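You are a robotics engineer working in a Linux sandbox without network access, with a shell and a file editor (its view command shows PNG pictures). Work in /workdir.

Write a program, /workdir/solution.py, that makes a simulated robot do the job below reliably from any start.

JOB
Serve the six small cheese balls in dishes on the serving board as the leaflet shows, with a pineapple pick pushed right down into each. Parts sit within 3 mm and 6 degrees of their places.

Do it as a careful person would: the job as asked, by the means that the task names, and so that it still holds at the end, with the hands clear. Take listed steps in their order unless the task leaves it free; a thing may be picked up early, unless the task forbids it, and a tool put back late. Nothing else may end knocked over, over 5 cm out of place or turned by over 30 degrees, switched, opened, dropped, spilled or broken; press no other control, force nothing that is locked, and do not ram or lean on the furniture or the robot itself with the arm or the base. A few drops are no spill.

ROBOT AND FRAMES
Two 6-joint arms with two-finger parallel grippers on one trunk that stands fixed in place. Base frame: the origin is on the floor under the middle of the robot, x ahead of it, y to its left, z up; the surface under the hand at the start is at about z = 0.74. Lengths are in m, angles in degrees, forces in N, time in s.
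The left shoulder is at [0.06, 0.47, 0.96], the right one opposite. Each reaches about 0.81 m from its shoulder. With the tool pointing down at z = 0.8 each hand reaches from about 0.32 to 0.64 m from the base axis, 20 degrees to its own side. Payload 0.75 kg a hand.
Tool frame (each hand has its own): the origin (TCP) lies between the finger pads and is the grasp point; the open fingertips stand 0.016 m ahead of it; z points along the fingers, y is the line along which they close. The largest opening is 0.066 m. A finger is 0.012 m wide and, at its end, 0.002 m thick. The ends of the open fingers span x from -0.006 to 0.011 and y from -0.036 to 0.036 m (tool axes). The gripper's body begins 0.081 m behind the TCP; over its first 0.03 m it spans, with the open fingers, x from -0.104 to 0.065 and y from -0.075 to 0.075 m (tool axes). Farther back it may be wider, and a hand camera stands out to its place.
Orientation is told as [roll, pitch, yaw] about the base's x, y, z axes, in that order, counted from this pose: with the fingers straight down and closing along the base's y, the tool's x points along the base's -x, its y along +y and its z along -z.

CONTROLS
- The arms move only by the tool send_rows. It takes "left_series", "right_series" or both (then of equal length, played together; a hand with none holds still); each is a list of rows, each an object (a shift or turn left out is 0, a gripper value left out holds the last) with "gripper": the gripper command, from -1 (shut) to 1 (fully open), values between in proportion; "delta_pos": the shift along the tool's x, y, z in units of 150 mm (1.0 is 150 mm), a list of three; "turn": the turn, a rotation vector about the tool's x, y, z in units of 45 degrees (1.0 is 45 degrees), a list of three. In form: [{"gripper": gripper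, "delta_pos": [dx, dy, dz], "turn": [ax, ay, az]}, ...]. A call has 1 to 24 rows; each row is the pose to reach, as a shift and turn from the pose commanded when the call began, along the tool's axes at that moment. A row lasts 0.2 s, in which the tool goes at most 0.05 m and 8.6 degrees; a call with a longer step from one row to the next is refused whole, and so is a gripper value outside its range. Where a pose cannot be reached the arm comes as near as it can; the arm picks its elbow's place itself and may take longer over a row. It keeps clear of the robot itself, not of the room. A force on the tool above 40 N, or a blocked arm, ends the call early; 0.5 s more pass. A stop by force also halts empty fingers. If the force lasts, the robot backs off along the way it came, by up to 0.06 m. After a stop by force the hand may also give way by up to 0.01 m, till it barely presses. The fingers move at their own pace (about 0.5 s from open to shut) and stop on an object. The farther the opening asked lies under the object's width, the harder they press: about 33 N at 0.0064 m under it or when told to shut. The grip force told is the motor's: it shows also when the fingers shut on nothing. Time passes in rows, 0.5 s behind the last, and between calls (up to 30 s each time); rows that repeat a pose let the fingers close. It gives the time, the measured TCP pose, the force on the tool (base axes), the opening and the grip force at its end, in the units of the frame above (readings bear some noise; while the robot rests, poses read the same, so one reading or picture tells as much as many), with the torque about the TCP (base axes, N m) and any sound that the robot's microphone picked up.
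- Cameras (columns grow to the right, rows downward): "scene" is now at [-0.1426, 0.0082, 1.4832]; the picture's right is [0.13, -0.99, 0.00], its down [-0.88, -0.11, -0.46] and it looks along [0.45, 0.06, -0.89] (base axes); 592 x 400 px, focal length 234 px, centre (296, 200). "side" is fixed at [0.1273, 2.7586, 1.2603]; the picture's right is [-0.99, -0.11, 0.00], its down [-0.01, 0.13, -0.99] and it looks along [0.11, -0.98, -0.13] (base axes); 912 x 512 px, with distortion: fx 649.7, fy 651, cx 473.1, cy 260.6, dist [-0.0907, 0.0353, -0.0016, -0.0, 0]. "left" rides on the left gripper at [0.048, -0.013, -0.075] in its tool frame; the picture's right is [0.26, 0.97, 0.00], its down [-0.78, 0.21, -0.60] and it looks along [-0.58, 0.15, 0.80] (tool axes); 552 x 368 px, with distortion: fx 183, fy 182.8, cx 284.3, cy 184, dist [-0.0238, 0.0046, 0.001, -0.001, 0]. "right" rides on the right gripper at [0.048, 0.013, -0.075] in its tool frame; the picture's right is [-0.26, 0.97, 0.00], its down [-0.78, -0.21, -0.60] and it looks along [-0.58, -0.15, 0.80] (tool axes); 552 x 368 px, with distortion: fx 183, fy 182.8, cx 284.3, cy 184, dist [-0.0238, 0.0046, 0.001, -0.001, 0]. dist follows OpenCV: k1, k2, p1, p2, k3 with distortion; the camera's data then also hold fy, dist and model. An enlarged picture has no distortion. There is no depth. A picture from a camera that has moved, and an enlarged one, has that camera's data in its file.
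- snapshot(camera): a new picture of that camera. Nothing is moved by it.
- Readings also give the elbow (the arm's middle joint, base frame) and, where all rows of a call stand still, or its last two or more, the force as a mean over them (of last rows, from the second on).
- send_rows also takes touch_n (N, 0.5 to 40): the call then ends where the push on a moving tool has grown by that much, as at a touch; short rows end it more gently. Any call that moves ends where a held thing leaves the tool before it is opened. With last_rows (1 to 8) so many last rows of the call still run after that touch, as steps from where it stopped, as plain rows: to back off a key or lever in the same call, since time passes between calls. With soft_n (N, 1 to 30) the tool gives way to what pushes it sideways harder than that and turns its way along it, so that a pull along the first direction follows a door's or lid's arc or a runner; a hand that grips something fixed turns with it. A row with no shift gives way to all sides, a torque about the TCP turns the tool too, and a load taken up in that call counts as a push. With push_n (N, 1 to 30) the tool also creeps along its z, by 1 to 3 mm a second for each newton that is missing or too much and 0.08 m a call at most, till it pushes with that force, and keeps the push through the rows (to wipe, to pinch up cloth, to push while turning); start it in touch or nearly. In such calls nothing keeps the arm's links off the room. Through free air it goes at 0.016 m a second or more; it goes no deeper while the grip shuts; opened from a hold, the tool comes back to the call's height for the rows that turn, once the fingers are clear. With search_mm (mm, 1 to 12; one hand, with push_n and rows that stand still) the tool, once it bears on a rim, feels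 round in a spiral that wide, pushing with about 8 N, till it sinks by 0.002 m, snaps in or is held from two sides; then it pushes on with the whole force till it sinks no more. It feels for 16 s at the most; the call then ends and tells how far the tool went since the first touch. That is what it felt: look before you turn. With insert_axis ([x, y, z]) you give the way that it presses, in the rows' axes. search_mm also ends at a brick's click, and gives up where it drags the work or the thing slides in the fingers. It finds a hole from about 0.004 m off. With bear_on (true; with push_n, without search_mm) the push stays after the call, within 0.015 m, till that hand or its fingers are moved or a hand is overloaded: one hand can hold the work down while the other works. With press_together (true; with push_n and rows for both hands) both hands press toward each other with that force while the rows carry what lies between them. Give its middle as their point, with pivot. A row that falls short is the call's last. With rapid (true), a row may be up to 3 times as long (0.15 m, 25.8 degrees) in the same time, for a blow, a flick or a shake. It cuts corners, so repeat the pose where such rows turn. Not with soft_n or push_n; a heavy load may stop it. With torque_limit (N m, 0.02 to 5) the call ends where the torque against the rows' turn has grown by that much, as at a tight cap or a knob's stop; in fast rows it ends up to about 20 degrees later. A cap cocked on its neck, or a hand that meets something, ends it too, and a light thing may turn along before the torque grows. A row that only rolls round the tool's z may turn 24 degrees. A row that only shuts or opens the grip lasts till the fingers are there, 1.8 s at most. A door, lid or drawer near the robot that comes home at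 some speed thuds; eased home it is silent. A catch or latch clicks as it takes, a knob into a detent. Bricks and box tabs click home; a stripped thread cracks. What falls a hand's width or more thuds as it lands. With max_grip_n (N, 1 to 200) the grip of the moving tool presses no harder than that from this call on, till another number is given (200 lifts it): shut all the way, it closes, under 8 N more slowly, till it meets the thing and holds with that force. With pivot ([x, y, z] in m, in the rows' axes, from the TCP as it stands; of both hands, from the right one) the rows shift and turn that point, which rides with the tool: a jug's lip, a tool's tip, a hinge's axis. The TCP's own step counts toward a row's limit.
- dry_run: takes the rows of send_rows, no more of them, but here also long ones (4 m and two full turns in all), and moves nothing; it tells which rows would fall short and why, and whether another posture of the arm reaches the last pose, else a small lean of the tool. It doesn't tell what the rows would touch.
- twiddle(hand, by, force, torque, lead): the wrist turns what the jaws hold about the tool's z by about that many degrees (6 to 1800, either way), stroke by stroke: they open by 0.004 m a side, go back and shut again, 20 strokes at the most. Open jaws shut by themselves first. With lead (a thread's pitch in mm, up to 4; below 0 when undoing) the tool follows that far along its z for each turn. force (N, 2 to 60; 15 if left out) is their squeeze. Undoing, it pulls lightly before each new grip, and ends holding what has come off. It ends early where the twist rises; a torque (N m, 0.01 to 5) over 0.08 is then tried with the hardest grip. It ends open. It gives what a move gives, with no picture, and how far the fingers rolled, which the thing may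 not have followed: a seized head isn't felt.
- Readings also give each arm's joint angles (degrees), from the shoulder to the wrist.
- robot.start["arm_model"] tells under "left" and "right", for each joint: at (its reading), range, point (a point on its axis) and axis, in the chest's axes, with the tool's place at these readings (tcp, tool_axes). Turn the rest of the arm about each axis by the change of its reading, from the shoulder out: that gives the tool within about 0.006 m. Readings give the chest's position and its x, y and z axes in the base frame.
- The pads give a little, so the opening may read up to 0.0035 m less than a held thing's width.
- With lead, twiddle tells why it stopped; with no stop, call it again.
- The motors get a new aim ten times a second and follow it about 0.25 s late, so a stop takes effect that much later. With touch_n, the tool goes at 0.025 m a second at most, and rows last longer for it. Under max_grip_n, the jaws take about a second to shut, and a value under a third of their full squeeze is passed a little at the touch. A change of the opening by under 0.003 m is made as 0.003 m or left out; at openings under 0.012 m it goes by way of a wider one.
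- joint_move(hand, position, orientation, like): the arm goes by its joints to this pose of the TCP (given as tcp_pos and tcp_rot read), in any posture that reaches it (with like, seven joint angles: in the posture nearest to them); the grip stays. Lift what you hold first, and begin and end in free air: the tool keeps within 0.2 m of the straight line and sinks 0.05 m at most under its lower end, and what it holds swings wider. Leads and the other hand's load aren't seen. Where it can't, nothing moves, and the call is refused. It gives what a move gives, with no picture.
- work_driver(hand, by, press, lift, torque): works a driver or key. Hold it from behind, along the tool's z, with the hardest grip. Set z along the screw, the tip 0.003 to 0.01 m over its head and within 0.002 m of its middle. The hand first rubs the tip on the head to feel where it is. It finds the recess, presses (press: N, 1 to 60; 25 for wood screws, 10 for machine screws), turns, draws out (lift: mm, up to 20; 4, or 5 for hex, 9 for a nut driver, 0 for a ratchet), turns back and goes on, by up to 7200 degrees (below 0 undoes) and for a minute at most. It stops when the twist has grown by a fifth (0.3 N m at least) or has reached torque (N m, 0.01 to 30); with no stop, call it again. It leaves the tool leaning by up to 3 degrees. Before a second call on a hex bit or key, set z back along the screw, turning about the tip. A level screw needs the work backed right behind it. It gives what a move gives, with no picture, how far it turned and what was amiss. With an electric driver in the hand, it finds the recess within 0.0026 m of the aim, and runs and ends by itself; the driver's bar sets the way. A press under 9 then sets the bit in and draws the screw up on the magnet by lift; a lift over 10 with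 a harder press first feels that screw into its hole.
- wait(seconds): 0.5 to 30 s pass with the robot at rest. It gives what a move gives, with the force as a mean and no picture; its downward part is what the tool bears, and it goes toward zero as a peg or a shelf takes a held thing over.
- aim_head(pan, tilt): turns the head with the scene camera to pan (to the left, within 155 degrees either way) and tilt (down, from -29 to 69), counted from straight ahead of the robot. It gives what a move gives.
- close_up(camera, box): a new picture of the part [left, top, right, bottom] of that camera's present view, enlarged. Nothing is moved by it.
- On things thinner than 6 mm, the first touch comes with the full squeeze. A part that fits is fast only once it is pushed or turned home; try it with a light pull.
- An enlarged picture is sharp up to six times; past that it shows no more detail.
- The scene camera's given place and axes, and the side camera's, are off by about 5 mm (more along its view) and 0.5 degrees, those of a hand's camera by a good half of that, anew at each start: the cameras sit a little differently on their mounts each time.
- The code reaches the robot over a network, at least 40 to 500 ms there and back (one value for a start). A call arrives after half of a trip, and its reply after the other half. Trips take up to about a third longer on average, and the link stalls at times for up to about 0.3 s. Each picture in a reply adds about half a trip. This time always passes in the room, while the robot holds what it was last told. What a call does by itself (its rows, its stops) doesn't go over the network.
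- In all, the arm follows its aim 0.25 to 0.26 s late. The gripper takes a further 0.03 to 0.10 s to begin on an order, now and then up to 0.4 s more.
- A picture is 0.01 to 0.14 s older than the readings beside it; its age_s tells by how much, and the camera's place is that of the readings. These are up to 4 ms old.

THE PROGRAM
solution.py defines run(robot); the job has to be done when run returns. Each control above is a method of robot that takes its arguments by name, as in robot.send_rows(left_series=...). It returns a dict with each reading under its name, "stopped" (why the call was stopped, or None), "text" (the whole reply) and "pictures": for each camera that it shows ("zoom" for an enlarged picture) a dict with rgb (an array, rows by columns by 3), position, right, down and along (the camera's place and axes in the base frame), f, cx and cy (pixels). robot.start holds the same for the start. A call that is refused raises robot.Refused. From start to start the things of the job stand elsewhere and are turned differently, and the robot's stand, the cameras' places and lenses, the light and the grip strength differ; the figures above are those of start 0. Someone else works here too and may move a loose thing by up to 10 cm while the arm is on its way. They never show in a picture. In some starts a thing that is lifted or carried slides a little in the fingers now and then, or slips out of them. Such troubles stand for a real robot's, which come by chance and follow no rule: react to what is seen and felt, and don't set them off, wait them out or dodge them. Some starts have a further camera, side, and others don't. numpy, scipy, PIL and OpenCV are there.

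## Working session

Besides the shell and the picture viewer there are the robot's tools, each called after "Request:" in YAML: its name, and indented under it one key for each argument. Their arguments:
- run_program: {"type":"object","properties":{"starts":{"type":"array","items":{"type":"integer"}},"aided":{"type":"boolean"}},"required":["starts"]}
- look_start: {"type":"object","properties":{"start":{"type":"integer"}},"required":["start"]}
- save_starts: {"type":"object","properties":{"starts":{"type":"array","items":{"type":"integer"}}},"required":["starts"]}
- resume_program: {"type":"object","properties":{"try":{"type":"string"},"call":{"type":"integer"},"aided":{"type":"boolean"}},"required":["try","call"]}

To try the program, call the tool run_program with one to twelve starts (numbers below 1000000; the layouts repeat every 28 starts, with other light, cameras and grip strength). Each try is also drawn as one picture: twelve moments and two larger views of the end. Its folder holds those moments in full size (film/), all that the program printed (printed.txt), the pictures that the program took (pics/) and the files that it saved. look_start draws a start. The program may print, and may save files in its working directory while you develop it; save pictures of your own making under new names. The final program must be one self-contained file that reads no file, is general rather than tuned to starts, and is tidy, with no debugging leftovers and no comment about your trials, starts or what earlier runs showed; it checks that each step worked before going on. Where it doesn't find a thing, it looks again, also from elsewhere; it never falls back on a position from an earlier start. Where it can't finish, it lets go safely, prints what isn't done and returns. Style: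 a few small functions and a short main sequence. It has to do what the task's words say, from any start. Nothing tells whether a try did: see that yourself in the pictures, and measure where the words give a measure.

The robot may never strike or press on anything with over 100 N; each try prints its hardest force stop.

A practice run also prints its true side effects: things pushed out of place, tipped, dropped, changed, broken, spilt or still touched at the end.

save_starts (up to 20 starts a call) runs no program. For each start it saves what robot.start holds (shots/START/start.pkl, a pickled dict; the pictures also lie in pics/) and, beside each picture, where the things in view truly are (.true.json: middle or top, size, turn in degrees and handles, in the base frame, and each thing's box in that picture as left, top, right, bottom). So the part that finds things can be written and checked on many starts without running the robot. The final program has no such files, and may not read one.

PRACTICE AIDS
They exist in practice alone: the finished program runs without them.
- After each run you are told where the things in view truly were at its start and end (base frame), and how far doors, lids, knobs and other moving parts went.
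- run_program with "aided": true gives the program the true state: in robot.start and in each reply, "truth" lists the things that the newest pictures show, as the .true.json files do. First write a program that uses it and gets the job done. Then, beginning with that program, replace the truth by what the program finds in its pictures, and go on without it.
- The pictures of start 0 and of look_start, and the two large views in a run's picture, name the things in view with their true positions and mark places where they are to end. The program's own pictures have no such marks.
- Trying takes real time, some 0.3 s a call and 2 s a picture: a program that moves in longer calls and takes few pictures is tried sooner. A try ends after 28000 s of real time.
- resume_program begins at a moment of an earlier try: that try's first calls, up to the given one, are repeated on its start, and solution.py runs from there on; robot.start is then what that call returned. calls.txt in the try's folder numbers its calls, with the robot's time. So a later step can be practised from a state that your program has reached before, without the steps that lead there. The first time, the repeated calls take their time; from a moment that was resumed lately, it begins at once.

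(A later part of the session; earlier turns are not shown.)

```bash
cd /workdir; cat solution.py; cat -n dev/main.py | sed -n 1,360p
```

```text
import sys; sys.path.insert(0,'/workdir/dev')
import harness
def run(robot): harness.run(robot)
     1	"""Serves six cheese balls in dishes on the board and pushes a pineapple pick into each.
     2	
     3	Everything is found by fitting known outlines to the edges in a picture. The head camera tells roughly where
     4	things are; the hand cameras, calibrated on the board, measure each part, its seat and the result from close by.
     5	Lengths are in metres and angles in radians; a hand's place is the point between the ends of its fingers.
     6	"""
     7	import copy
     8	from collections import namedtuple
     9	
    10	import cv2
    11	import numpy as np
    12	from scipy.optimize import least_squares
    13	from scipy.spatial.transform import Rotation
    14	from scipy.stats import qmc
    15	
    16	X, Y, Z = LEVEL = np.eye(3)
    17	DEGREE = np.pi / 180
    18	norm = np.linalg.norm
    19	
    20	
    21	class Trouble(Exception):
    22	    """A step did not work; it is tried again after a fresh look."""
    23	
    24	
    25	class Stuck(Exception):
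    26	    """The job cannot be finished."""
    27	
    28	
    29	# ---------------------------------------------------------------- geometry
    30	
    31	def turn(vector):
    32	    return Rotation.from_rotvec(vector).as_matrix()
    33	
    34	
    35	def turn_of(matrix):
    36	    return Rotation.from_matrix(matrix).as_rotvec()
    37	
    38	
    39	def euler(order, *angles):
    40	    return Rotation.from_euler(order, np.stack(np.broadcast_arrays(*angles), -1)).as_matrix()
    41	
    42	
    43	def heading(axes):
    44	    return np.arctan2(axes[1, 0], axes[0, 0])
    45	
    46	
    47	def uprighting(axes):
    48	    """The rotation vector that stands these axes upright."""
    49	    return np.cross(axes[:, 2], Z)
    50	
    51	
    52	def lattice(*values):
    53	    return np.stack(np.meshgrid(*values, indexing="ij"), -1).reshape(-1, len(values)).astype(float)
    54	
    55	
    56	def ring(radius, centre):
    57	    angle = np.linspace(0, 2 * np.pi, 72, endpoint=False)
    58	    return centre + radius * np.c_[np.cos(angle), np.sin(angle), 0 * angle]
    59	
    60	
    61	def sphere(radius, count=900):
    62	    height, angle = np.linspace(-1, 1, count), 2.39996 * np.arange(count)
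    63	    wide = np.sqrt(1 - height**2)
    64	    return radius * np.c_[wide * np.cos(angle), wide * np.sin(angle), height]
    65	
    66	
    67	# ---------------------------------------------------------------- the things
    68	
    69	# A convex cloud of points; the colour direction in which its inside exceeds its surround; the height from which
    70	# its outline counts.
    71	Piece = namedtuple("Piece", "cloud tint above", defaults=[(0, 0, 0), -1.0])
    72	Fit = namedtuple("Fit", "place axes quality", defaults=[1.0])
    73	
    74	TABLE, BOARD_TOP = 0.740, 0.758
    75	SEATS = lattice([-0.078, 0, 0.078], [-0.038, 0.038], [0])
    76	RECESS = Piece(ring(0.0213, 0))
    77	SLAB = Piece(np.r_[lattice(np.linspace(-0.125, 0.125, 26), [-0.08, 0.08], [0]),
    78	                   lattice([-0.125, 0.125], np.linspace(-0.08, 0.08, 17), [0])])
    79	HANDLE = Piece(np.r_[lattice([0.125], [-0.0175, 0.0175], [0]), ring(0.0175, 0.1675 * X)])
    80	LEAFLET = Piece(lattice([0], [-0.21, 0.21], [0, 0.305]) @ turn(20 * DEGREE * Y).T, (0, 0, 1))
    81	RIM = Piece(ring(0.0275, 0), (0, 0, 1))
    82	COAT, HOLE = Piece(sphere(0.0185), above=-0.01), Piece(ring(0.0043, 0.018 * Z))
    83	CHERRY = Piece(sphere(0.0083) + 0.017 * Z, (0.3, -1, 0))
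    84	CUBE = Piece((lattice([-0.0075, 0.0075], [-0.0075, 0.0075], [-0.0065, 0.0065])[:, None]
    85	              + sphere(0.0015, 40)).reshape(-1, 3), (0, 1, -1))
    86	
    87	# Heights are those of a part's middle (of a dish: its rim). foot and top: its extent below and above that.
    88	# bite: how far the fingers reach past it. floor: how low they may go at a seat. entry: the height over the seat
    89	# down to which the part is free. drop: the height over the seat at which it is let go. travel: the fingertips'
    90	# height on the way.
    91	Kind = namedtuple("Kind", "layer shape width opening squeeze bite loose seated foot top floor entry drop travel")
    92	DISH = Kind(0, [RIM], width=0.055, opening=0.066, squeeze=8, bite=0.009, loose=0.758, seated=0.769,
    93	            foot=0.018, top=0.0, floor=0.7595, entry=0.010, drop=0.001, travel=0.805)
    94	BALL = Kind(1, [COAT, HOLE], width=0.037, opening=0.043, squeeze=4, bite=0.005, loose=0.760, seated=0.773,
    95	            foot=0.014, top=0.018, floor=0.7685, entry=0.008, drop=0.001, travel=0.825)
    96	PICK = Kind(2, [CHERRY, CUBE], width=0.018, opening=0.030, squeeze=5, bite=0.004, loose=0.768, seated=0.799,
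    97	            foot=0.023, top=0.038, floor=0.788, entry=0.018, drop=-0.0015, travel=0.875)
    98	LAYERS = [DISH, BALL, PICK]
    99	STEPS = [("dish", DISH, range(6)), ("pecan ball", BALL, (0, 3)), ("chive ball", BALL, (2, 5)),
   100	         ("paprika ball", BALL, (1, 4)), ("pick", PICK, range(6))]
   101	Part = namedtuple("Part", "name kind place axes")
   102	
   103	
   104	def board_shape(dished=()):
   105	    seats = [Piece(RIM.cloud + seat + (DISH.seated - BOARD_TOP) * Z, RIM.tint) if k in dished
   106	             else Piece(RECESS.cloud + seat) for k, seat in enumerate(SEATS)]
   107	    return [SLAB, HANDLE] + seats
   108	
   109	
   110	def body(kind, place, axes=LEVEL):
   111	    """Points round all of a part."""
   112	    return place + np.vstack([piece.cloud for piece in kind.shape] + [ring(kind.width / 4, -0.7 * kind.foot * Z)]) @ axes.T
   113	
   114	
   115	def fingers(width, length):
   116	    ends = np.array([[-0.00485, 0, 0], [0.00485, 0, 0], [0.00485, 0.0026, 0], [-0.00485, 0.0026, 0]])
   117	    slopes = np.array([[-0.343, 0.09, -1], [0.157, 0.09, -1], [0.225, 0.358, -1], [-0.343, 0.358, -1]])
   118	    cloud = np.r_[ends, ends + length * slopes] + width / 2 * Y
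   119	    return [Piece(cloud * [1, side, 1], (-1, 0, 0), -0.026) for side in (1, -1)]
   120	
   121	
   122	# ---------------------------------------------------------------- seeing
   123	
   124	SCATTER = 2 * qmc.Halton(8, scramble=False).random(12000) - 1
   125	FAINT = 0.02
   126	
   127	
   128	class View:
   129	    """An undistorted picture with its camera, and a mask of where nothing stands in the way."""
   130	
   131	    def __init__(self, picture):
   132	        self.rgb = picture["rgb"].astype(np.float32)
   133	        self.eye = np.array(picture["position"])
   134	        self.axes = np.array([picture[key] for key in ("right", "down", "along")]).T
   135	        self.f, self.centre = picture["f"], np.array([picture["cx"], picture["cy"]]) - 0.5
   136	        self.clear = np.zeros(self.rgb.shape[:2], np.float32)
   137	        self.clear[3:-3, 3:-3] = 1
   138	        self.slopes = {}
   139	
   140	    def depth(self, points):
   141	        return (points - self.eye) @ self.axes[:, 2]
   142	
   143	    def pixels(self, points):
   144	        local = (points - self.eye) @ self.axes
   145	        return self.centre + self.f * local[..., :2] / np.maximum(local[..., 2:], 0.001)
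   146	
   147	    def at_height(self, point, height):
   148	        """The point at that height which shows where this one does."""
   149	        return self.eye + (point - self.eye) * (height - self.eye[2]) / (point[2] - self.eye[2])
   150	
   151	    def box(self, points):
   152	        """The part of the picture, in its own proportions, that holds these points."""
   153	        pixels, size = self.pixels(points), np.array(self.rgb.shape[1::-1])
   154	        half = size / 2 * np.clip((np.ptp(pixels, axis=0) / size).max(), 0.2, 1)
   155	        middle = np.clip((pixels.min(0) + pixels.max(0)) / 2, half, size - half)
   156	        return np.r_[middle - half, middle + half].tolist()
   157	
   158	    def hull(self, points):
   159	        points = points[self.depth(points) > 0.005]
   160	        if len(points) < 3:
   161	            return points
   162	        return points[cv2.convexHull(self.pixels(points).astype(np.float32), returnPoints=False)[:, 0]]
   163	
   164	    def without(self, clouds, margin=0.002):
   165	        """The same view with what these bodies cover masked out."""
   166	        view = copy.copy(self)
   167	        view.clear = self.clear.copy()
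   168	        for corners in map(self.hull, clouds):
   169	            if len(corners) > 2:
   170	                polygon = self.pixels(corners).astype(np.int32)
   171	                cv2.fillConvexPoly(view.clear, polygon, 0)
   172	                cv2.polylines(view.clear, [polygon], True, 0, int(2 * margin * self.f / self.depth(corners).max()) + 1)
   173	        return view
   174	
   175	    def trace(self, shape, place, axes, count):
   176	        """About count points along the shape's outlines, with their tangents and tints."""
   177	        loops = [(self.hull(place + piece.cloud @ axes.T), piece) for piece in shape]
   178	        loops = [(np.r_[loop, loop[:1]], piece) for loop, piece in loops if len(loop) > 2]
   179	        runs = [np.r_[0, norm(np.diff(loop, axis=0), axis=1).cumsum()] for loop, _ in loops]
   180	        if not runs:
   181	            raise Trouble("the camera looks elsewhere")
   182	        spacing, rows = sum(run[-1] for run in runs) / count, []
   183	        for (loop, piece), run in zip(loops, runs):
   184	            marks = np.linspace(0, run[-1], 2 * max(int(run[-1] / spacing), 8) + 1)
   185	            points = np.array([np.interp(marks, run, values) for values in loop.T]).T
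   186	            middles, tangents = points[1::2], 0.05 * np.diff(points[::2], axis=0)
   187	            row = np.c_[middles, tangents, np.tile(piece.tint, (len(middles), 1))]
   188	            rows.append(row[(middles - place) @ axes[:, 2] > piece.above])
   189	        return np.split(np.vstack(rows), 3, axis=1)
   190	
   191	    def normals(self, points, tangents):
   192	        pixels = self.pixels(points)
   193	        ahead = self.pixels(points + tangents) - pixels
   194	        return pixels, ahead[..., ::-1] * [1, -1] / (norm(ahead, axis=-1, keepdims=True) + 1e-9)
   195	
   196	    def contrast(self, pixels, normals, tints, blur):
   197	        """The squared colour slope across an outline (none if it runs against the tint) and along it."""
   198	        if blur not in self.slopes:
   199	            soft = cv2.GaussianBlur(self.rgb, (0, 0), blur)
   200	            scale = blur / 8 / (cv2.GaussianBlur(self.rgb.mean(2), (0, 0), 3 * blur + 3) + 15)[..., None]
   201	            self.slopes[blur] = [cv2.Sobel(soft, cv2.CV_32F, *order) * scale for order in ((1, 0), (0, 1))]
   202	        right, down = (sample(slope, pixels) for slope in self.slopes[blur])
   203	        nx, ny = np.split(normals.astype(np.float32), 2, axis=-1)
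   204	        across, along = right * nx + down * ny, right * ny - down * nx
   205	        return (across**2).sum(-1) * ((across * tints).sum(-1) <= 0), (along**2).sum(-1)
   206	
   207	    def support(self, points, tangents, tints, blur):
   208	        """How well the picture's edges follow an outline: about 1 if fully, about 0 by chance."""
   209	        pixels, normals = self.normals(points, tangents)
   210	        across, along = self.contrast(pixels, normals, tints, blur)
   211	        seen = sample(self.clear, pixels)
   212	        votes = seen * (across - along) / (across + along + FAINT**2)
   213	        return votes.sum(-1) / (0.8 * seen.sum(-1) + 0.2 * seen.shape[-1])
   214	
   215	
   216	def sample(image, pixels):
   217	    at = pixels.astype(np.float32).reshape(-1, pixels.shape[-2], 2)
   218	    return cv2.remap(image, at, None, cv2.INTER_LINEAR).reshape(pixels.shape[:-1] + image.shape[2:])
   219	
   220	
   221	def leeway(*shifts, turns=()):
   222	    """The ways in which a pose may be off, each as far as it can: rows of a shift and a rotation vector."""
   223	    return np.array([np.r_[shift, 0, 0, 0] for shift in shifts] + [np.r_[0, 0, 0, vector] for vector in turns])
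   224	
   225	
   226	def sway(view, points, middle, spread):
   227	    """How far each way of the spread moves the points in the picture."""
   228	    moved = points + 1e-3 * (spread[:, None, :3] + np.cross(spread[:, None, 3:], points - middle))
   229	    return 1e3 * (view.pixels(moved) - view.pixels(points))
   230	
   231	
   232	def search(view, shape, guess, spread, grain):
   233	    """The best of many poses scattered round the guess, about a grain apart."""
   234	    points, tangents, tints = view.trace(shape, guess.place, guess.axes, 24 * len(shape[:3]))
   235	    scale = view.f / max(norm(guess.place - view.eye), view.depth(guess.place))
   236	    extents = np.median(norm(sway(view, points, guess.place, spread), axis=-1), axis=1) / (grain * scale)
   237	    tries = int(np.prod(np.maximum(2 * extents, 1))) + 30
   238	    moves = np.r_[np.zeros((1, 6)), SCATTER[:tries, np.argsort(np.argsort(-extents))] @ spread]
   239	    places, turns = guess.place + moves[:, :3], turn(moves[:, 3:])
   240	    back = turns.transpose(0, 2, 1)
   241	    scores = view.support((points - guess.place) @ back + places[:, None], tangents @ back, tints,
   242	                          max(round(1.2 * grain * scale) / 2, 1.0))
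   243	    best = scores.argmax()
   244	    return moves[best], scores[best], max(1.5 * grain * scale, 3)
   245	
   246	
   247	def refine(view, shape, guess, spread, move, reach):
   248	    """Draws the moved outline onto the nearest edges, in ever narrower windows."""
   249	    weights = np.linalg.lstsq(spread.T, move, rcond=None)[0]
   250	    for window in np.geomspace(reach, 1.5, 6):
   251	        place = guess.place + move[:3]
   252	        points, tangents, tints = view.trace(shape, place, turn(move[3:]) @ guess.axes, 100 + 30 * len(shape))
   253	        pixels, normals = view.normals(points, tangents)
   254	        offsets = np.linspace(-2 * window, 2 * window, 25)
   255	        across, along = view.contrast(pixels[:, None] + offsets[:, None] * normals[:, None], normals[:, None],
   256	                                      tints[:, None], 1.0)
   257	        edge = np.maximum(across - along, 0)
   258	        peak = (edge * np.exp(-(offsets / window)**2)).argmax(1)
   259	        near = edge * np.exp(-0.5 * (offsets - offsets[peak, None])**2)
   260	        misses = near @ offsets / (near.sum(1) + 1e-12)
   261	        trust = sample(view.clear, pixels) * near.max(1) / (near.max(1) + FAINT**2)
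   262	        slopes = (sway(view, points, place, spread) * normals).sum(-1)
   263	        change = np.zeros(len(spread))
   264	        for _ in range(4):
   265	            weighted = slopes * trust / (1 + (2.5 * (misses - change @ slopes) / window)**2)**2
   266	            change = np.linalg.solve(weighted @ slopes.T + 16 * np.eye(len(spread)), weighted @ misses - 16 * weights)
   267	        weights = weights + change
   268	        move = weights @ spread
   269	    place, axes = guess.place + move[:3], turn(move[3:]) @ guess.axes
   270	    return Fit(place, axes, view.support(*view.trace(shape, place, axes, 200), 1.0))
   271	
   272	
   273	def locate(view, shape, guess, spread, grain=0.001):
   274	    move, _, reach = search(view, shape, guess, spread, grain)
   275	    return refine(view, shape, guess, spread, move, reach)
   276	
   277	
   278	def spot(view, piece, height, least):
   279	    """All places on the table where the piece shows at that height, the clearest first."""
   280	    fits, spread, grain = [], leeway(0.021 * X, 0.021 * Y), 0.002 if piece is not CHERRY else 0.0015
   281	    cells = lattice(np.arange(0.16, 0.9, 0.036), np.arange(-0.62, 0.66, 0.036), [height])
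   282	    for place in cells[(sample(view.clear, view.pixels(cells)) > 0) & (view.depth(cells) > 0.05)]:
   283	        move, score, reach = search(view, [piece], Fit(place, LEVEL), spread, grain)
   284	        if score > 0.7 * least:
   285	            fits.append(refine(view, [piece], Fit(place, LEVEL), spread, move, reach))
   286	    return distinct([fit for fit in fits if fit.quality > least], 0.9 * np.ptp(piece.cloud[:, 0]))
   287	
   288	
   289	def distinct(fits, apart):
   290	    kept = []
   291	    for fit in sorted(fits, key=lambda fit: -fit.quality):
   292	        if all(norm(fit.place - other.place) > apart for other in kept):
   293	            kept.append(fit)
   294	    return kept
   295	
   296	
   297	def colours(view, centre, radius):
   298	    """The logarithms of the colours that a round body shows."""
   299	    disc = np.vstack([ring(share * radius, 0) for share in (0.25, 0.45, 0.65)]) @ view.axes.T
   300	    return np.log(sample(view.rgb, view.pixels(centre + disc)) + 5)
   301	
   302	
   303	def name_of(view, kind, place):
   304	    """What the colours at a place say it is; None if it is no part of that kind."""
   305	    logs = colours(view, place + 0.017 * Z * (kind is PICK), kind.width / 2)
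   306	    red, green, blue = np.median(logs, axis=0)
   307	    if kind is DISH:
   308	        return "dish" if red - blue < 0.5 and green > 4 else None
   309	    if kind is PICK:
   310	        return "pick" if red - green > 0.7 else None
   311	    if red - green < -0.05 and green - blue > 0.3:
   312	        return "chive ball"
   313	    if red - green > 0.75:
   314	        return "paprika ball"
   315	    return "pecan ball" if red - blue > 0.35 and logs[:, 1].std() > 0.15 else None
   316	
   317	
   318	def find_board(view, dished):
   319	    """Tries the board round the clearest recesses and dishes, at every heading."""
   320	    seeds = spot(view, RECESS, BOARD_TOP, 0.6)[:5]
   321	    if dished:
   322	        seeds += [Fit(fit.place * [1, 1, 0] + BOARD_TOP * Z, LEVEL) for fit in spot(view, RIM, DISH.seated, 0.4)[:8]]
   323	    shape, best = board_shape(dished), Fit(None, None, 0.0)
   324	    for seed in seeds:
   325	        for seat in SEATS:
   326	            shifted = [piece._replace(cloud=piece.cloud - seat) for piece in shape]
   327	            fit = locate(view, shifted, seed, leeway(0.002 * X, 0.002 * Y, turns=[np.pi * Z]), 0.002)
   328	            if fit.quality > best.quality:
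   329	                best = Fit(fit.place - fit.axes @ seat, fit.axes, fit.quality)
   330	    return best
   331	
   332	
   333	# ---------------------------------------------------------------- the arms
   334	
   335	SHOULDERS = {"left": np.array([0.06, 0.47, 0.96]), "right": np.array([0.06, -0.47, 0.96])}
   336	UPPER, FORE, HAND, TIP = np.hypot(0.3, 0.06), 0.3, 0.2, np.array([0.002, 0, 0.017])
   337	DOWN, WRIST_TO_TOOL = np.diag([-1.0, 1, -1]), np.array([[0, 0, 1.0], [0, 1, 0], [-1, 0, 0]])
   338	SAG, FRICTION = DEGREE * np.array([0, 1.25, 0.45]), DEGREE * np.array([0.12, 0.65, 0.5])
   339	ERROR_SIZES = np.r_[DEGREE * np.array([1, 1, 1, 3, 3, 3, 0.5, 0.5, 0.5]), 0.015, 0.015, 0.005]
   340	
   341	
   342	def attitude(yaw, lean):
   343	    """The hand's axes with the fingers leaning out of the vertical toward yaw."""
   344	    return euler("ZY", yaw, -lean) @ DOWN
   345	
   346	
   347	def forward(q):
   348	    """The TCP, from the shoulder, and the hand's axes at these joint angles."""
   349	    upper, fore = euler("ZY", q[0], q[1]), euler("ZY", q[0], q[1] + q[2])
   350	    axes = fore @ euler("XYX", *q[3:]) @ WRIST_TO_TOOL
   351	    return UPPER * upper[:, 0] + FORE * fore[:, 0] + HAND * axes[:, 2], axes
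   352	
   353	
   354	def arm_angles(place, point):
   355	    """Swing, lift and elbow that bring a point, given in the forearm's frame, to a place."""
   356	    (x, y, z), (ahead, aside, up) = place.T, point.T
   357	    out, length = np.sqrt(np.maximum(x**2 + y**2 - aside**2, 1e-6)), np.hypot(ahead, up)
   358	    bend = np.arccos(np.clip((out**2 + z**2 - UPPER**2 - length**2) / (2 * UPPER * length), -1, 1))
   359	    lift = -np.arctan2(z, out) - np.arctan2(length * np.sin(bend), UPPER + length * np.cos(bend))
   360	    return np.stack([np.arctan2(y, x) - np.arctan2(aside, out), lift, bend + np.arctan2(up, ahead)], -1)
```

```bash
cd /workdir; cat -n dev/main.py | sed -n 361,800p
```

```text
   361	
   362	
   363	def inverse(place, axes):
   364	    q = arm_angles(place - HAND * axes[..., 2], FORE * X)
   365	    wrist = np.swapaxes(euler("ZY", q[..., 0], q[..., 1] + q[..., 2]), -1, -2) @ axes @ WRIST_TO_TOOL.T
   366	    return np.concatenate([q, Rotation.from_matrix(wrist).as_euler("XYX")], -1)
   367	
   368	
   369	class Arm:
   370	    """One arm, moved by where its fingertips truly are, with its joints' sag and friction made up for."""
   371	
   372	    def __init__(self, robot, side):
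   373	        self.robot, self.side, self.shoulder = robot, side, SHOULDERS[side]
   374	        self.errors = np.zeros(12)  # joint offsets, turn of the camera, shift against the head camera
   375	        self.lags, self.wrist_lag = np.array([SAG + FRICTION, SAG - FRICTION]), np.zeros(3)
   376	        self.load, self.aim, self.parked = None, None, False
   377	        self.note(robot.start)
   378	        self.lens = View(robot.start["pictures"][side])
   379	        place, axes = forward(self.q)
   380	        self.mount = axes.T @ (self.lens.eye - self.shoulder - place), axes.T @ self.lens.axes
   381	        self.eye = self.mount[0] - TIP
   382	
   383	    def pose(self, q, errors):
   384	        place, axes = forward(q + errors[:6])
   385	        return self.shoulder + errors[9:] + place + axes @ TIP, axes
   386	
   387	    def camera(self, q, errors):
   388	        place, axes = self.pose(q, errors)
   389	        axes = axes @ turn(errors[6:9])
   390	        return place + axes @ self.eye, axes @ self.mount[1]
   391	
   392	    def joints(self, place, axes):
   393	        return inverse(place - axes @ TIP - self.shoulder - self.errors[9:], axes) - self.errors[:6]
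   394	
   395	    def settle(self, tcp, axes):
   396	        self.q = inverse(tcp - self.shoulder, axes)
   397	        self.place, self.axes = self.pose(self.q, self.errors)
   398	
   399	    def note(self, reply):
   400	        self.width = reply[self.side + "_grip_width"]
   401	        self.settle(np.array(reply[self.side + "_tcp_pos"]),
   402	                    euler("xyz", *np.radians(reply[self.side + "_tcp_rot"])) @ DOWN)
   403	
   404	    def look(self, points=None, mask=True):
   405	        """A picture, enlarged to these points, with the fingers masked out."""
   406	        self.lens.eye, self.lens.axes = self.camera(self.q, self.errors)
   407	        box = [0, 0, *self.lens.rgb.shape[1::-1]] if points is None else self.lens.box(points)
   408	        view = View(self.robot.close_up(camera=self.side, box=box)["pictures"]["zoom"])
   409	        axes = view.axes @ self.mount[1].T
   410	        self.settle(view.eye - axes @ self.mount[0], axes)
   411	        view.eye, view.axes = self.camera(self.q, self.errors)
   412	        return view.without([self.place + piece.cloud @ self.axes.T for piece in fingers(self.width, 0.075) if mask])
   413	
   414	    def send(self, aims, width=None, **options):
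   415	        place, axes = self.aim
   416	        rows = [{"delta_pos": (axes.T @ (p - place) / 0.15).tolist(),
   417	                 "turn": (turn_of(axes.T @ a) / (45 * DEGREE)).tolist()} for p, a in aims]
   418	        if width:
   419	            rows[0]["gripper"] = min(width / 0.033 - 1, 1)
   420	        reply = self.robot.send_rows(**{self.side + "_series": rows}, **options)
   421	        self.note(reply)
   422	        self.aim = aims[-1]
   423	        if reply["stopped"]:
   424	            self.aim = forward(self.q - np.r_[SAG, 0, 0, 0])
   425	            raise Trouble(reply["stopped"])
   426	
   427	    def grip(self, width, **options):
   428	        self.send([self.aim], width, **options)
   429	
   430	    def path(self, place, axes, count):
   431	        """Joint angles along the straight line to a pose; the wrist's joints turn evenly, so it never locks."""
   432	        t = np.linspace(0, 1, count + 1)[:, None]
   433	        share, offsets = t * t * (3 - 2 * t), self.errors[:6]
   434	        wrist = (self.q + offsets + share * (self.joints(place, axes) - self.q))[:, 3:]
   435	        tips = FORE * X + euler("XYX", *wrist.T) @ WRIST_TO_TOOL @ (HAND * Z + TIP)
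   436	        places = self.place + share * (place - self.place) - self.shoulder - self.errors[9:]
   437	        return np.c_[arm_angles(places, tips), wrist] - offsets
   438	
   439	    def step(self, place, axes, pace=0.025, free=True):
   440	        """One move. In free air, what it misses by teaches the joints' lags."""
   441	        attitudes = Rotation.from_matrix([forward(q)[1] for q in self.path(place, axes, 20)])
   442	        spin = 20 * (attitudes[:-1].inv() * attitudes[1:]).magnitude().max()
   443	        path = self.path(place, axes, int(max(1.5 * norm(place - self.place) / pace, spin / 0.09)) + 1)
   444	        rates = np.diff(path[:, :3], axis=0)
   445	        moving = np.abs(rates).sum(0) > DEGREE * np.array([0.025, 0.03, 0.04])
   446	        lags = np.where(moving, np.where(rates > 0, self.lags[1], self.lags[0]), self.lags.mean(0))
   447	        aims = [forward(q - np.r_[lag, self.wrist_lag]) for q, lag in zip(path, np.r_[lags[:1], lags])]
   448	        aims += aims[-1:] * 2
   449	        self.parked = False
   450	        for first in range(0, len(aims), 24):
   451	            self.send(aims[first:first + 24])
   452	        miss = np.clip(self.q - path[-1], -0.5 * DEGREE, 0.5 * DEGREE) * free
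   453	        for joint in np.flatnonzero(moving):
   454	            way = int(rates[-1, joint] > 0)
   455	            self.lags[[way, 1 - way], joint] += np.array([0.6, 0.25]) * miss[joint]
   456	        self.wrist_lag += 0.3 * miss[3:]
   457	
   458	    def go(self, place, axes, within=0.003, tries=7, **options):
   459	        """Moves until the readings are within that distance of the place."""
   460	        for _ in range(tries):
   461	            aligned = norm(turn_of(self.axes.T @ axes)) < DEGREE
   462	            if aligned and norm(place - self.place) < within:
   463	                return
   464	            self.step(place, self.axes if aligned else axes, **options)
   465	        if norm(place - self.place) > within + 0.003:
   466	            raise Trouble("the hand does not get there")
   467	
   468	    def rise(self, height):
   469	        if self.place[2] < height - 0.005:
   470	            self.step(self.place + (height - self.place[2]) * Z, self.axes, pace=0.015)
   471	
   472	    def travel(self, place, axes, height):
   473	        """Up to the height, across, and down to the place."""
   474	        if norm((place - self.place)[:2]) > 0.03:
   475	            self.rise(height)
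   476	            self.go(np.r_[place[:2], max(height, place[2])], axes, within=0.008)
   477	        self.go(place, axes)
   478	
   479	    def park(self):
   480	        if self.parked:
   481	            return
   482	        place = self.shoulder + [0.24, 0, 0.09]
   483	        if self.aim is not None:
   484	            self.rise(0.88)
   485	            self.step(place, attitude(0, 0))
   486	        self.note(self.robot.joint_move(hand=self.side, position=place.tolist(), orientation=[0, 0, 0],
   487	                                        like=[0, -20, 0, 115, 0, 80, 0]))
   488	        self.aim, self.parked = (place - self.shoulder, attitude(0, 0)), True
   489	
   490	    def find_fingertips(self):
   491	        """Learns where the camera sits against the fingers."""
   492	        shape = fingers(self.width, 0.03)
   493	        view = self.look(self.place + lattice([-0.015, 0.015], [-0.055, 0.055], [-0.02, 0.01]) @ self.axes.T, mask=False)
   494	        fit = locate(view, shape, Fit(self.place, self.axes), leeway(*0.011 * LEVEL), 0.0012)
   495	        if fit.quality > 0.6:
   496	            self.eye = self.eye - self.axes.T @ (fit.place - self.place)
   497	        return fit.quality > 0.6
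   498	
   499	    def learn(self, sightings, board):
   500	        """Solves for the arm's errors from the board's poses in the camera's frame."""
   501	        def misfit(scaled):
   502	            rows = [scaled]
   503	            for q, place, axes in sightings:
   504	                eye, frame = self.camera(q, scaled * ERROR_SIZES)
   505	                rows += [(eye + frame @ place - board.place) / 0.0007,
   506	                         turn_of(frame @ axes @ board.axes.T) / (0.25 * DEGREE)]
   507	            return np.concatenate(rows)
   508	        result = least_squares(misfit, self.errors / ERROR_SIZES, loss="soft_l1", f_scale=2)
   509	        self.errors = result.x * ERROR_SIZES
   510	        self.place, self.axes = self.pose(self.q, self.errors)
   511	        return np.abs(result.fun[12:]).reshape(-1, 6).max(1)
   512	
   513	
   514	# ---------------------------------------------------------------- choosing postures
   515	
   516	LEANS = DEGREE * np.arange(-20, 51, 5)
   517	LOWEST = DEGREE * np.array([-110, -170, 17, -135, 12, -160])
   518	HIGHEST = DEGREE * np.array([110, -10, 158, 135, 115, 160])
   519	EASY = DEGREE * np.array([10, 5, 18, 60, 15, 40])
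   520	GRIPPER = np.r_[lattice([-0.106, 0.063], np.linspace(-0.075, 0.075, 9), [-0.098, -0.128]),
   521	                lattice([-0.035, 0.035], [-0.035, 0.035], [-0.217]), lattice([0], [-0.04, 0.04], [0])]
   522	ROBOT_FRONT, ROBOT_TOP = 0.17, 0.89
   523	HOPELESS = 100
   524	
   525	
   526	def barrier(margin, easy):
   527	    """A cost that is nil while the margin is easy and hopeless once it is gone."""
   528	    return 3 * np.clip(1 - margin / easy, 0, None)**2 + HOPELESS * (margin < 0)
   529	
   530	
   531	class Job:
   532	    def __init__(self, robot):
   533	        self.robot, self.arms = robot, [Arm(robot, side) for side in SHOULDERS]
   534	        self.board = self.leaflet = self.lens = self.parts = None
   535	        self.layers = [0] * len(SEATS)  # how many parts are checked and done on each seat
   536	        self.corrections, self.mistaken, self.troubles = {}, [], 0
   537	        self.chance = np.random.default_rng(0)
   538	
   539	    def seat(self, index, kind):
   540	        return (self.board.place + self.board.axes @ SEATS[index]) * [1, 1, 0] + kind.seated * Z
   541	
   542	    def seat_under(self, place):
   543	        return next((k for k in range(len(SEATS)) if norm((self.seat(k, DISH) - place)[:2]) < 0.012), None)
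   544	
   545	    def standing(self):
   546	        """The kind and place of every part that is known to stand somewhere."""
   547	        done = [(kind, self.seat(k, kind)) for k, count in enumerate(self.layers) for kind in LAYERS[:count]]
   548	        return done + [(part.kind, part.place) for part in self.parts or []]
   549	
   550	    def strain(self, arm, places, axes):
   551	        """How awkward these hand poses are for the joints, and how near they bring the gripper to anything."""
   552	        q = arm.joints(places, axes)
   553	        cost = barrier(np.minimum(q - LOWEST, HIGHEST - q), EASY).sum(1)
   554	        points = places[:, None] + GRIPPER @ axes.transpose(0, 2, 1)
   555	        front = np.maximum(points[..., 0] - arm.errors[9] - ROBOT_FRONT, points[..., 2] - ROBOT_TOP)
   556	        ahead, aside, up = np.moveaxis((points - self.leaflet.place) @ self.leaflet.axes, -1, 0)
   557	        leaflet = np.maximum(0.36 * up - ahead, np.abs(aside) - 0.21)
   558	        cost += barrier(front.min(1), 0.015) + barrier(leaflet.min(1) + 0.01, 0.045)
   559	        gaps = points[:, :-2, 2] - BOARD_TOP
   560	        for kind, place in self.standing():
   561	            near = norm(points[:, :-2, :2] - place[:2], axis=-1) < kind.width / 2 + 0.02
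   562	            gaps = np.where(near, np.minimum(gaps, points[:, :-2, 2] - place[2] - kind.top), gaps)
   563	        return cost + barrier(gaps.min(1) - 0.004, 0.02)
   564	
   565	    def postures(self, arm, kind, place, axes, leans=LEANS):
   566	        """For each lean, the cost and the yaw of the best way to hold a part at this place."""
   567	        outward = np.arctan2(*(place - arm.shoulder)[1::-1])
   568	        yaws = DEGREE * np.arange(-90, 91, 10)
   569	        if kind is PICK:
   570	            yaws = (heading(axes) - outward) % (np.pi / 2) + np.array([-np.pi, -np.pi / 2, 0, np.pi / 2])
   571	        lean, yaw = lattice(leans, yaws).T
   572	        attitudes = attitude(outward + yaw, lean)
   573	        tips = place + kind.bite * attitudes[..., 2]
   574	        high = arm.joints(tips * [1, 1, 0] + kind.travel * Z, attitudes)
   575	        cost = self.strain(arm, tips, attitudes) + barrier(np.minimum(high - LOWEST, HIGHEST - high), EASY / 2).sum(1)
   576	        cost += 0.5 * yaw**2 + ((lean - 22 * DEGREE) / (12 * DEGREE if kind is PICK else 20 * DEGREE))**2
   577	        cost = (cost + self.chance.random(len(cost)) * min(self.troubles, 3)).reshape(len(leans), -1)
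   578	        return cost.min(1), outward + yaws[cost.argmin(1)]
   579	
   580	    def choose(self, name, kind, waiting):
   581	        """The next move as arm, part, lean and seat: the hardest seat first, by way of another one if need be."""
   582	        holder = next((arm for arm in self.arms if arm.load), None)
   583	        parts = [holder.load] if holder else [part for part in self.parts if part.name == name]
   584	        taken = {self.seat_under(part.place) for part in self.parts}
   585	        free = [k for k, count in enumerate(self.layers) if count == kind.layer and k not in taken]
   586	        puts = {(arm, k): self.postures(arm, kind, self.seat(k, kind), self.board.axes)[0]
   587	                for arm in self.arms for k in set(free) | set(waiting)}
   588	        if holder:
   589	            takes = [(holder, holder.load, np.where(LEANS == holder.lean, 0, HOPELESS))]
   590	        else:
   591	            takes = [(arm, part, self.postures(arm, kind, part.place, part.axes)[0]) for arm in self.arms for part in parts]
   592	
   593	        def direct(seat):
   594	            moves = [((cost + puts[arm, seat]).min(), arm, part, LEANS[(cost + puts[arm, seat]).argmin()], seat)
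   595	                     for arm, part, cost in takes if seat in free or not holder and self.seat_under(part.place) == seat]
   596	            return min(moves, key=lambda move: move[0], default=(HOPELESS,))
   597	
   598	        def best(seat):
   599	            onward = {via: min((puts[arm, via] + puts[arm, seat]).min() for arm in self.arms)
   600	                      for via in free if via != seat and seat in free}
   601	            moves = [(direct(via)[0] + cost + 2,) + direct(via)[1:] for via, cost in onward.items()]
   602	            return min([direct(seat)] + moves, key=lambda move: move[0]) + (seat,)
   603	
   604	        moves = [move for move in map(best, waiting) if move[0] < HOPELESS]
   605	        if not moves:
   606	            raise Trouble(f"no {name} is found that a hand can bring to its seat")
   607	        return max(moves, key=lambda move: move[0])[1:]
   608	
   609	    # ------------------------------------------------------------ finding things
   610	
   611	    def park(self, but=None):
   612	        for arm in self.arms:
   613	            if arm is not but:
   614	                arm.park()
   615	
   616	    def head_view(self, y):
   617	        box = self.lens.box(np.array([[0.24, y, TABLE], [0.86, y, TABLE]]))
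   618	        return View(self.robot.close_up(camera="scene", box=box)["pictures"]["zoom"])
   619	
   620	    def hand_views(self):
   621	        """Pictures from high up, of what the robot's own front hides from its head."""
   622	        for x, y, lean in ((0.3, 0.3, -25), (0.33, 0.08, -10), (0.5, 0.25, 5)):
   623	            for arm in self.arms:
   624	                self.park(but=arm)
   625	                place = np.array([x, y * np.sign(arm.shoulder[1]), 0.97])
   626	                arm.travel(place, attitude(np.arctan2(*(place - arm.shoulder)[1::-1]) / 2, lean * DEGREE), 0.97)
   627	                yield arm.look()
   628	
   629	    def dished(self):
   630	        return [k for k, count in enumerate(self.layers) if count]
   631	
   632	    def find_board(self):
   633	        self.park()
   634	        for y in (0.03, 0.2, -0.15):
   635	            view = self.head_view(y)
   636	            fit = find_board(view, self.dished())
   637	            if fit.quality > 0.4:
   638	                self.board = fit
   639	                return
   640	        raise Trouble("the board is not found")
   641	
   642	    def parts_in(self, view, kind):
   643	        """The parts of a kind that show in a view and are not done yet."""
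   644	        parts = []
   645	        for fit in spot(view, kind.shape[0], kind.loose, 0.42):
   646	            ahead, aside, _ = (fit.place - self.leaflet.place) @ self.leaflet.axes
   647	            name, seat = name_of(view, kind, fit.place), self.seat_under(view.at_height(fit.place, kind.seated))
   648	            if not name or ahead > 0 and abs(aside) < 0.22 + 0.2 * ahead:
   649	                continue
   650	            if seat is not None and self.layers[seat] != kind.layer:
   651	                continue
   652	            if seat is not None:
   653	                fit = Fit(self.seat(seat, kind), self.board.axes, fit.quality)
   654	            elif kind is PICK:
   655	                fit = locate(view, PICK.shape, fit, leeway(0.001 * X, 0.001 * Y, turns=[45 * DEGREE * Z]), 0.0005)
   656	            if fit.quality > 0.35 and all(norm(fit.place - place) > 0.01 for place in self.mistaken):
   657	                parts.append(Part(name, kind, fit.place, fit.axes))
   658	        return parts
   659	
   660	    def survey(self, name, kind, wanted):
   661	        """Finds the board and the parts afresh; if too few show, looks with the hands as well."""
   662	        def add(view):
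   663	            for part in self.parts_in(view, kind):
   664	                if all(norm((part.place - other.place)[:2]) > 0.028 for other in parts):
   665	                    parts.append(part)
   666	            return sum(part.name == name for part in parts) + any(arm.load for arm in self.arms) >= wanted
   667	
   668	        parts = []
   669	        self.find_board()
   670	        if not [add(self.head_view(y)) for y in (0.33, -0.28)][-1]:
   671	            any(map(add, self.hand_views()))
   672	        self.parts = parts
   673	
   674	    # ------------------------------------------------------------ calibration
   675	
   676	    def sight_board(self, arm, yaw, lean, height):
   677	        """Looks at the board from one attitude; gives the joint angles and the board's pose before the camera."""
   678	        toward = (self.board.place - arm.shoulder) * [1, 1, 0]
   679	        axes = attitude(np.arctan2(toward[1], toward[0]) + yaw, lean)
   680	        places = self.board.place + height * Z - np.linspace(0, 0.4, 21)[:, None] * toward
   681	        costs = self.strain(arm, places, np.tile(axes, (len(places), 1, 1))) + np.linspace(0, 6, 21)
   682	        if costs.min() > HOPELESS:
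   683	            return None
   684	        arm.travel(places[costs.argmin()], axes, BOARD_TOP + 0.11)
   685	        view = arm.look()
   686	        lever = self.board.place - view.eye
   687	        swings = [np.r_[np.cross(vector, lever), vector] for vector in 7 * DEGREE * LEVEL]
   688	        fit = locate(view, board_shape(), self.board, np.r_[swings, leeway(*0.012 * LEVEL)], 0.003)
   689	        if fit.quality > 0.35:
   690	            return arm.q, view.axes.T @ (fit.place - view.eye), view.axes.T @ fit.axes
   691	
   692	    def calibrate(self, arm):
   693	        self.park(but=arm)
   694	        sightings, fingertips_found = [], False
   695	        for yaw, lean, height in ((0, 25, 0.16), (-50, 20, 0.11), (50, 20, 0.11), (0, 30, 0.07), (-25, 5, 0.08),
   696	                                  (70, 30, 0.08), (-70, 30, 0.08), (25, 10, 0.12), (0, 15, 0.14)):
   697	            sighting = self.sight_board(arm, yaw * DEGREE, lean * DEGREE, height)
   698	            fingertips_found = fingertips_found or arm.find_fingertips()
   699	            if sighting:
   700	                sightings.append(sighting)
   701	                if (arm.learn(sightings, self.board) < 4).sum() >= 6 and fingertips_found:
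   702	                    return
   703	        raise Trouble("the pictures of the board do not agree")
   704	
   705	    def prepare(self):
   706	        self.park()
   707	        self.robot.aim_head(pan=0, tilt=50)
   708	        self.lens = View(self.robot.close_up(camera="scene", box=[0, 0, 592, 400])["pictures"]["zoom"])
   709	        self.leaflet = locate(self.lens, [LEAFLET], Fit(np.array([0.67, 0.02, TABLE]), LEVEL),
   710	                              leeway(0.15 * X, 0.1 * Y, turns=[12 * DEGREE * Z]), 0.008)
   711	        for _ in range(5):
   712	            try:
   713	                self.find_board()
   714	                before = self.board
   715	                for arm in self.arms:
   716	                    arm.errors = np.zeros(12)
   717	                    self.calibrate(arm)
   718	                self.find_board()
   719	                if norm(self.board.place - before.place) < 0.002:
   720	                    return
   721	            except Trouble as trouble:
   722	                print("calibration:", trouble)
   723	        raise Stuck("the hand cameras could not be calibrated")
   724	
   725	    # ------------------------------------------------------------ measuring from close by
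   726	
   727	    def held_bodies(self, arm):
   728	        return [body(arm.load.kind, arm.place + arm.axes @ arm.load.place, arm.axes @ arm.load.axes)] if arm.load else []
   729	
   730	    def measure_board(self, arm):
   731	        view = arm.look().without(self.held_bodies(arm), 0.004)
   732	        spread = leeway(0.008 * X, 0.008 * Y, 0.003 * Z, turns=DEGREE * np.diag([0.7, 0.7, 2]))
   733	        dished = self.dished() + [self.seat_under(part.place) for part in self.parts if part.kind is DISH]
   734	        level = Fit(self.board.place * [1, 1, 0] + BOARD_TOP * Z, turn(heading(self.board.axes) * Z))
   735	        fit = locate(view, board_shape(dished), level, spread, 0.0015)
   736	        if fit.quality < 0.3:
   737	            raise Trouble("the board is no longer where it was")
   738	        self.board = fit
   739	
   740	    def measure_stack(self, view, seat, count):
   741	        """The seat and the lowest count parts on it, each measured against the one below."""
   742	        stack = [Fit(self.board.place + self.board.axes @ SEATS[seat], self.board.axes)]
   743	        for kind, below in zip(LAYERS[:count], [BOARD_TOP, DISH.seated, BALL.seated]):
   744	            guess = Fit(stack[-1].place + (kind.seated - below) * Z, turn(heading(self.board.axes) * Z))
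   745	            above = [body(upper, guess.place + (upper.seated - kind.seated) * Z) for upper in LAYERS[kind.layer + 1:count]]
   746	            spread = [leeway(0.005 * X, 0.005 * Y, 0.005 * Z, turns=5 * DEGREE * LEVEL[:2]),
   747	                      leeway(0.005 * X, 0.005 * Y, 0.0005 * Z),
   748	                      leeway(0.001 * X, 0.001 * Y, 0.01 * Z, turns=DEGREE * np.diag([5, 5, 15]))][kind.layer]
   749	            stack.append(locate(view.without(above, 0.003), kind.shape, guess, spread))
   750	            if stack[-1].quality < 0.3:
   751	                raise Trouble("a part does not show on its seat")
   752	        return stack
   753	
   754	    def measure_load(self, arm, view):
   755	        """Measures the held part, which may have slid in the fingers."""
   756	        load, (x, y, z) = arm.load, arm.axes.T
   757	        guess = Fit(arm.place + arm.axes @ load.place, arm.axes @ load.axes)
   758	        spread = leeway(0.007 * x, 0.0015 * y, 0.007 * z, turns=[12 * DEGREE * y, 3 * DEGREE * np.cross(y, Z)])
   759	        fit = locate(view, load.kind.shape, guess, spread)
   760	        if fit.quality < 0.25:
   761	            raise Trouble("the part does not show between the fingers")
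   762	        arm.load = load._replace(place=arm.axes.T @ (fit.place - arm.place), axes=arm.axes.T @ fit.axes)
   763	        return fit
   764	
   765	    def measure_part(self, arm, part):
   766	        kind = part.kind
   767	        view = arm.look(part.place + sphere(kind.width / 2 + 0.025, 40))
   768	        turns = DEGREE * np.diag([3, 3, 45 if kind is PICK else 0.1])
   769	        rough = locate(view, kind.shape[:1], part, leeway(0.016 * X, 0.016 * Y, 0.008 * Z), 0.0015)
   770	        fit = locate(view, kind.shape, rough, leeway(0.003 * X, 0.003 * Y, 0.005 * Z, turns=turns))
   771	        if fit.quality < 0.35 or name_of(view, kind, fit.place) != part.name:
   772	            self.mistaken.append(part.place)
   773	            raise Trouble(f"the {part.name} is not where it was seen")
   774	        return part._replace(place=fit.place, axes=fit.axes)
   775	
   776	    # ------------------------------------------------------------ handling
   777	
   778	    def hover(self, arm, kind, place, axes, lean, height):
   779	        """Brings the hand over a place, in the best posture with this lean."""
   780	        cost, yaw = self.postures(arm, kind, place, axes, [lean])
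   781	        if cost[0] > HOPELESS:
   782	            raise Trouble("the place is out of reach")
   783	        hand = attitude(yaw[0], lean)
   784	        self.park(but=arm)
   785	        arm.travel(place + kind.bite * hand[:, 2] + height * Z, hand, kind.travel)
   786	        return hand
   787	
   788	    def take(self, arm, part, lean):
   789	        kind, seated = part.kind, self.seat_under(part.place) is not None
   790	        hand = self.hover(arm, kind, part.place, part.axes, lean, 0.06)
   791	        arm.grip(kind.opening if seated else kind.opening + 0.01 * (kind is BALL))
   792	        seen = self.measure_part(arm, part)
   793	        if kind is PICK:
   794	            yaw = heading(hand @ DOWN)
   795	            hand = attitude(yaw + (heading(seen.axes) - yaw + np.pi / 4) % (np.pi / 2) - np.pi / 4, lean)
   796	        tips = seen.place + kind.bite * hand[:, 2]
   797	        if seated:
   798	            tips[2] = max(tips[2], seen.place[2] + kind.floor - kind.seated + 0.005 * abs(np.sin(lean)))
   799	        arm.go(tips + (kind.top + 0.012) * Z, hand, within=0.0012)
   800	        arm.go(tips, hand, within=0.0008, tries=4, pace=0.012, free=not seated)
```

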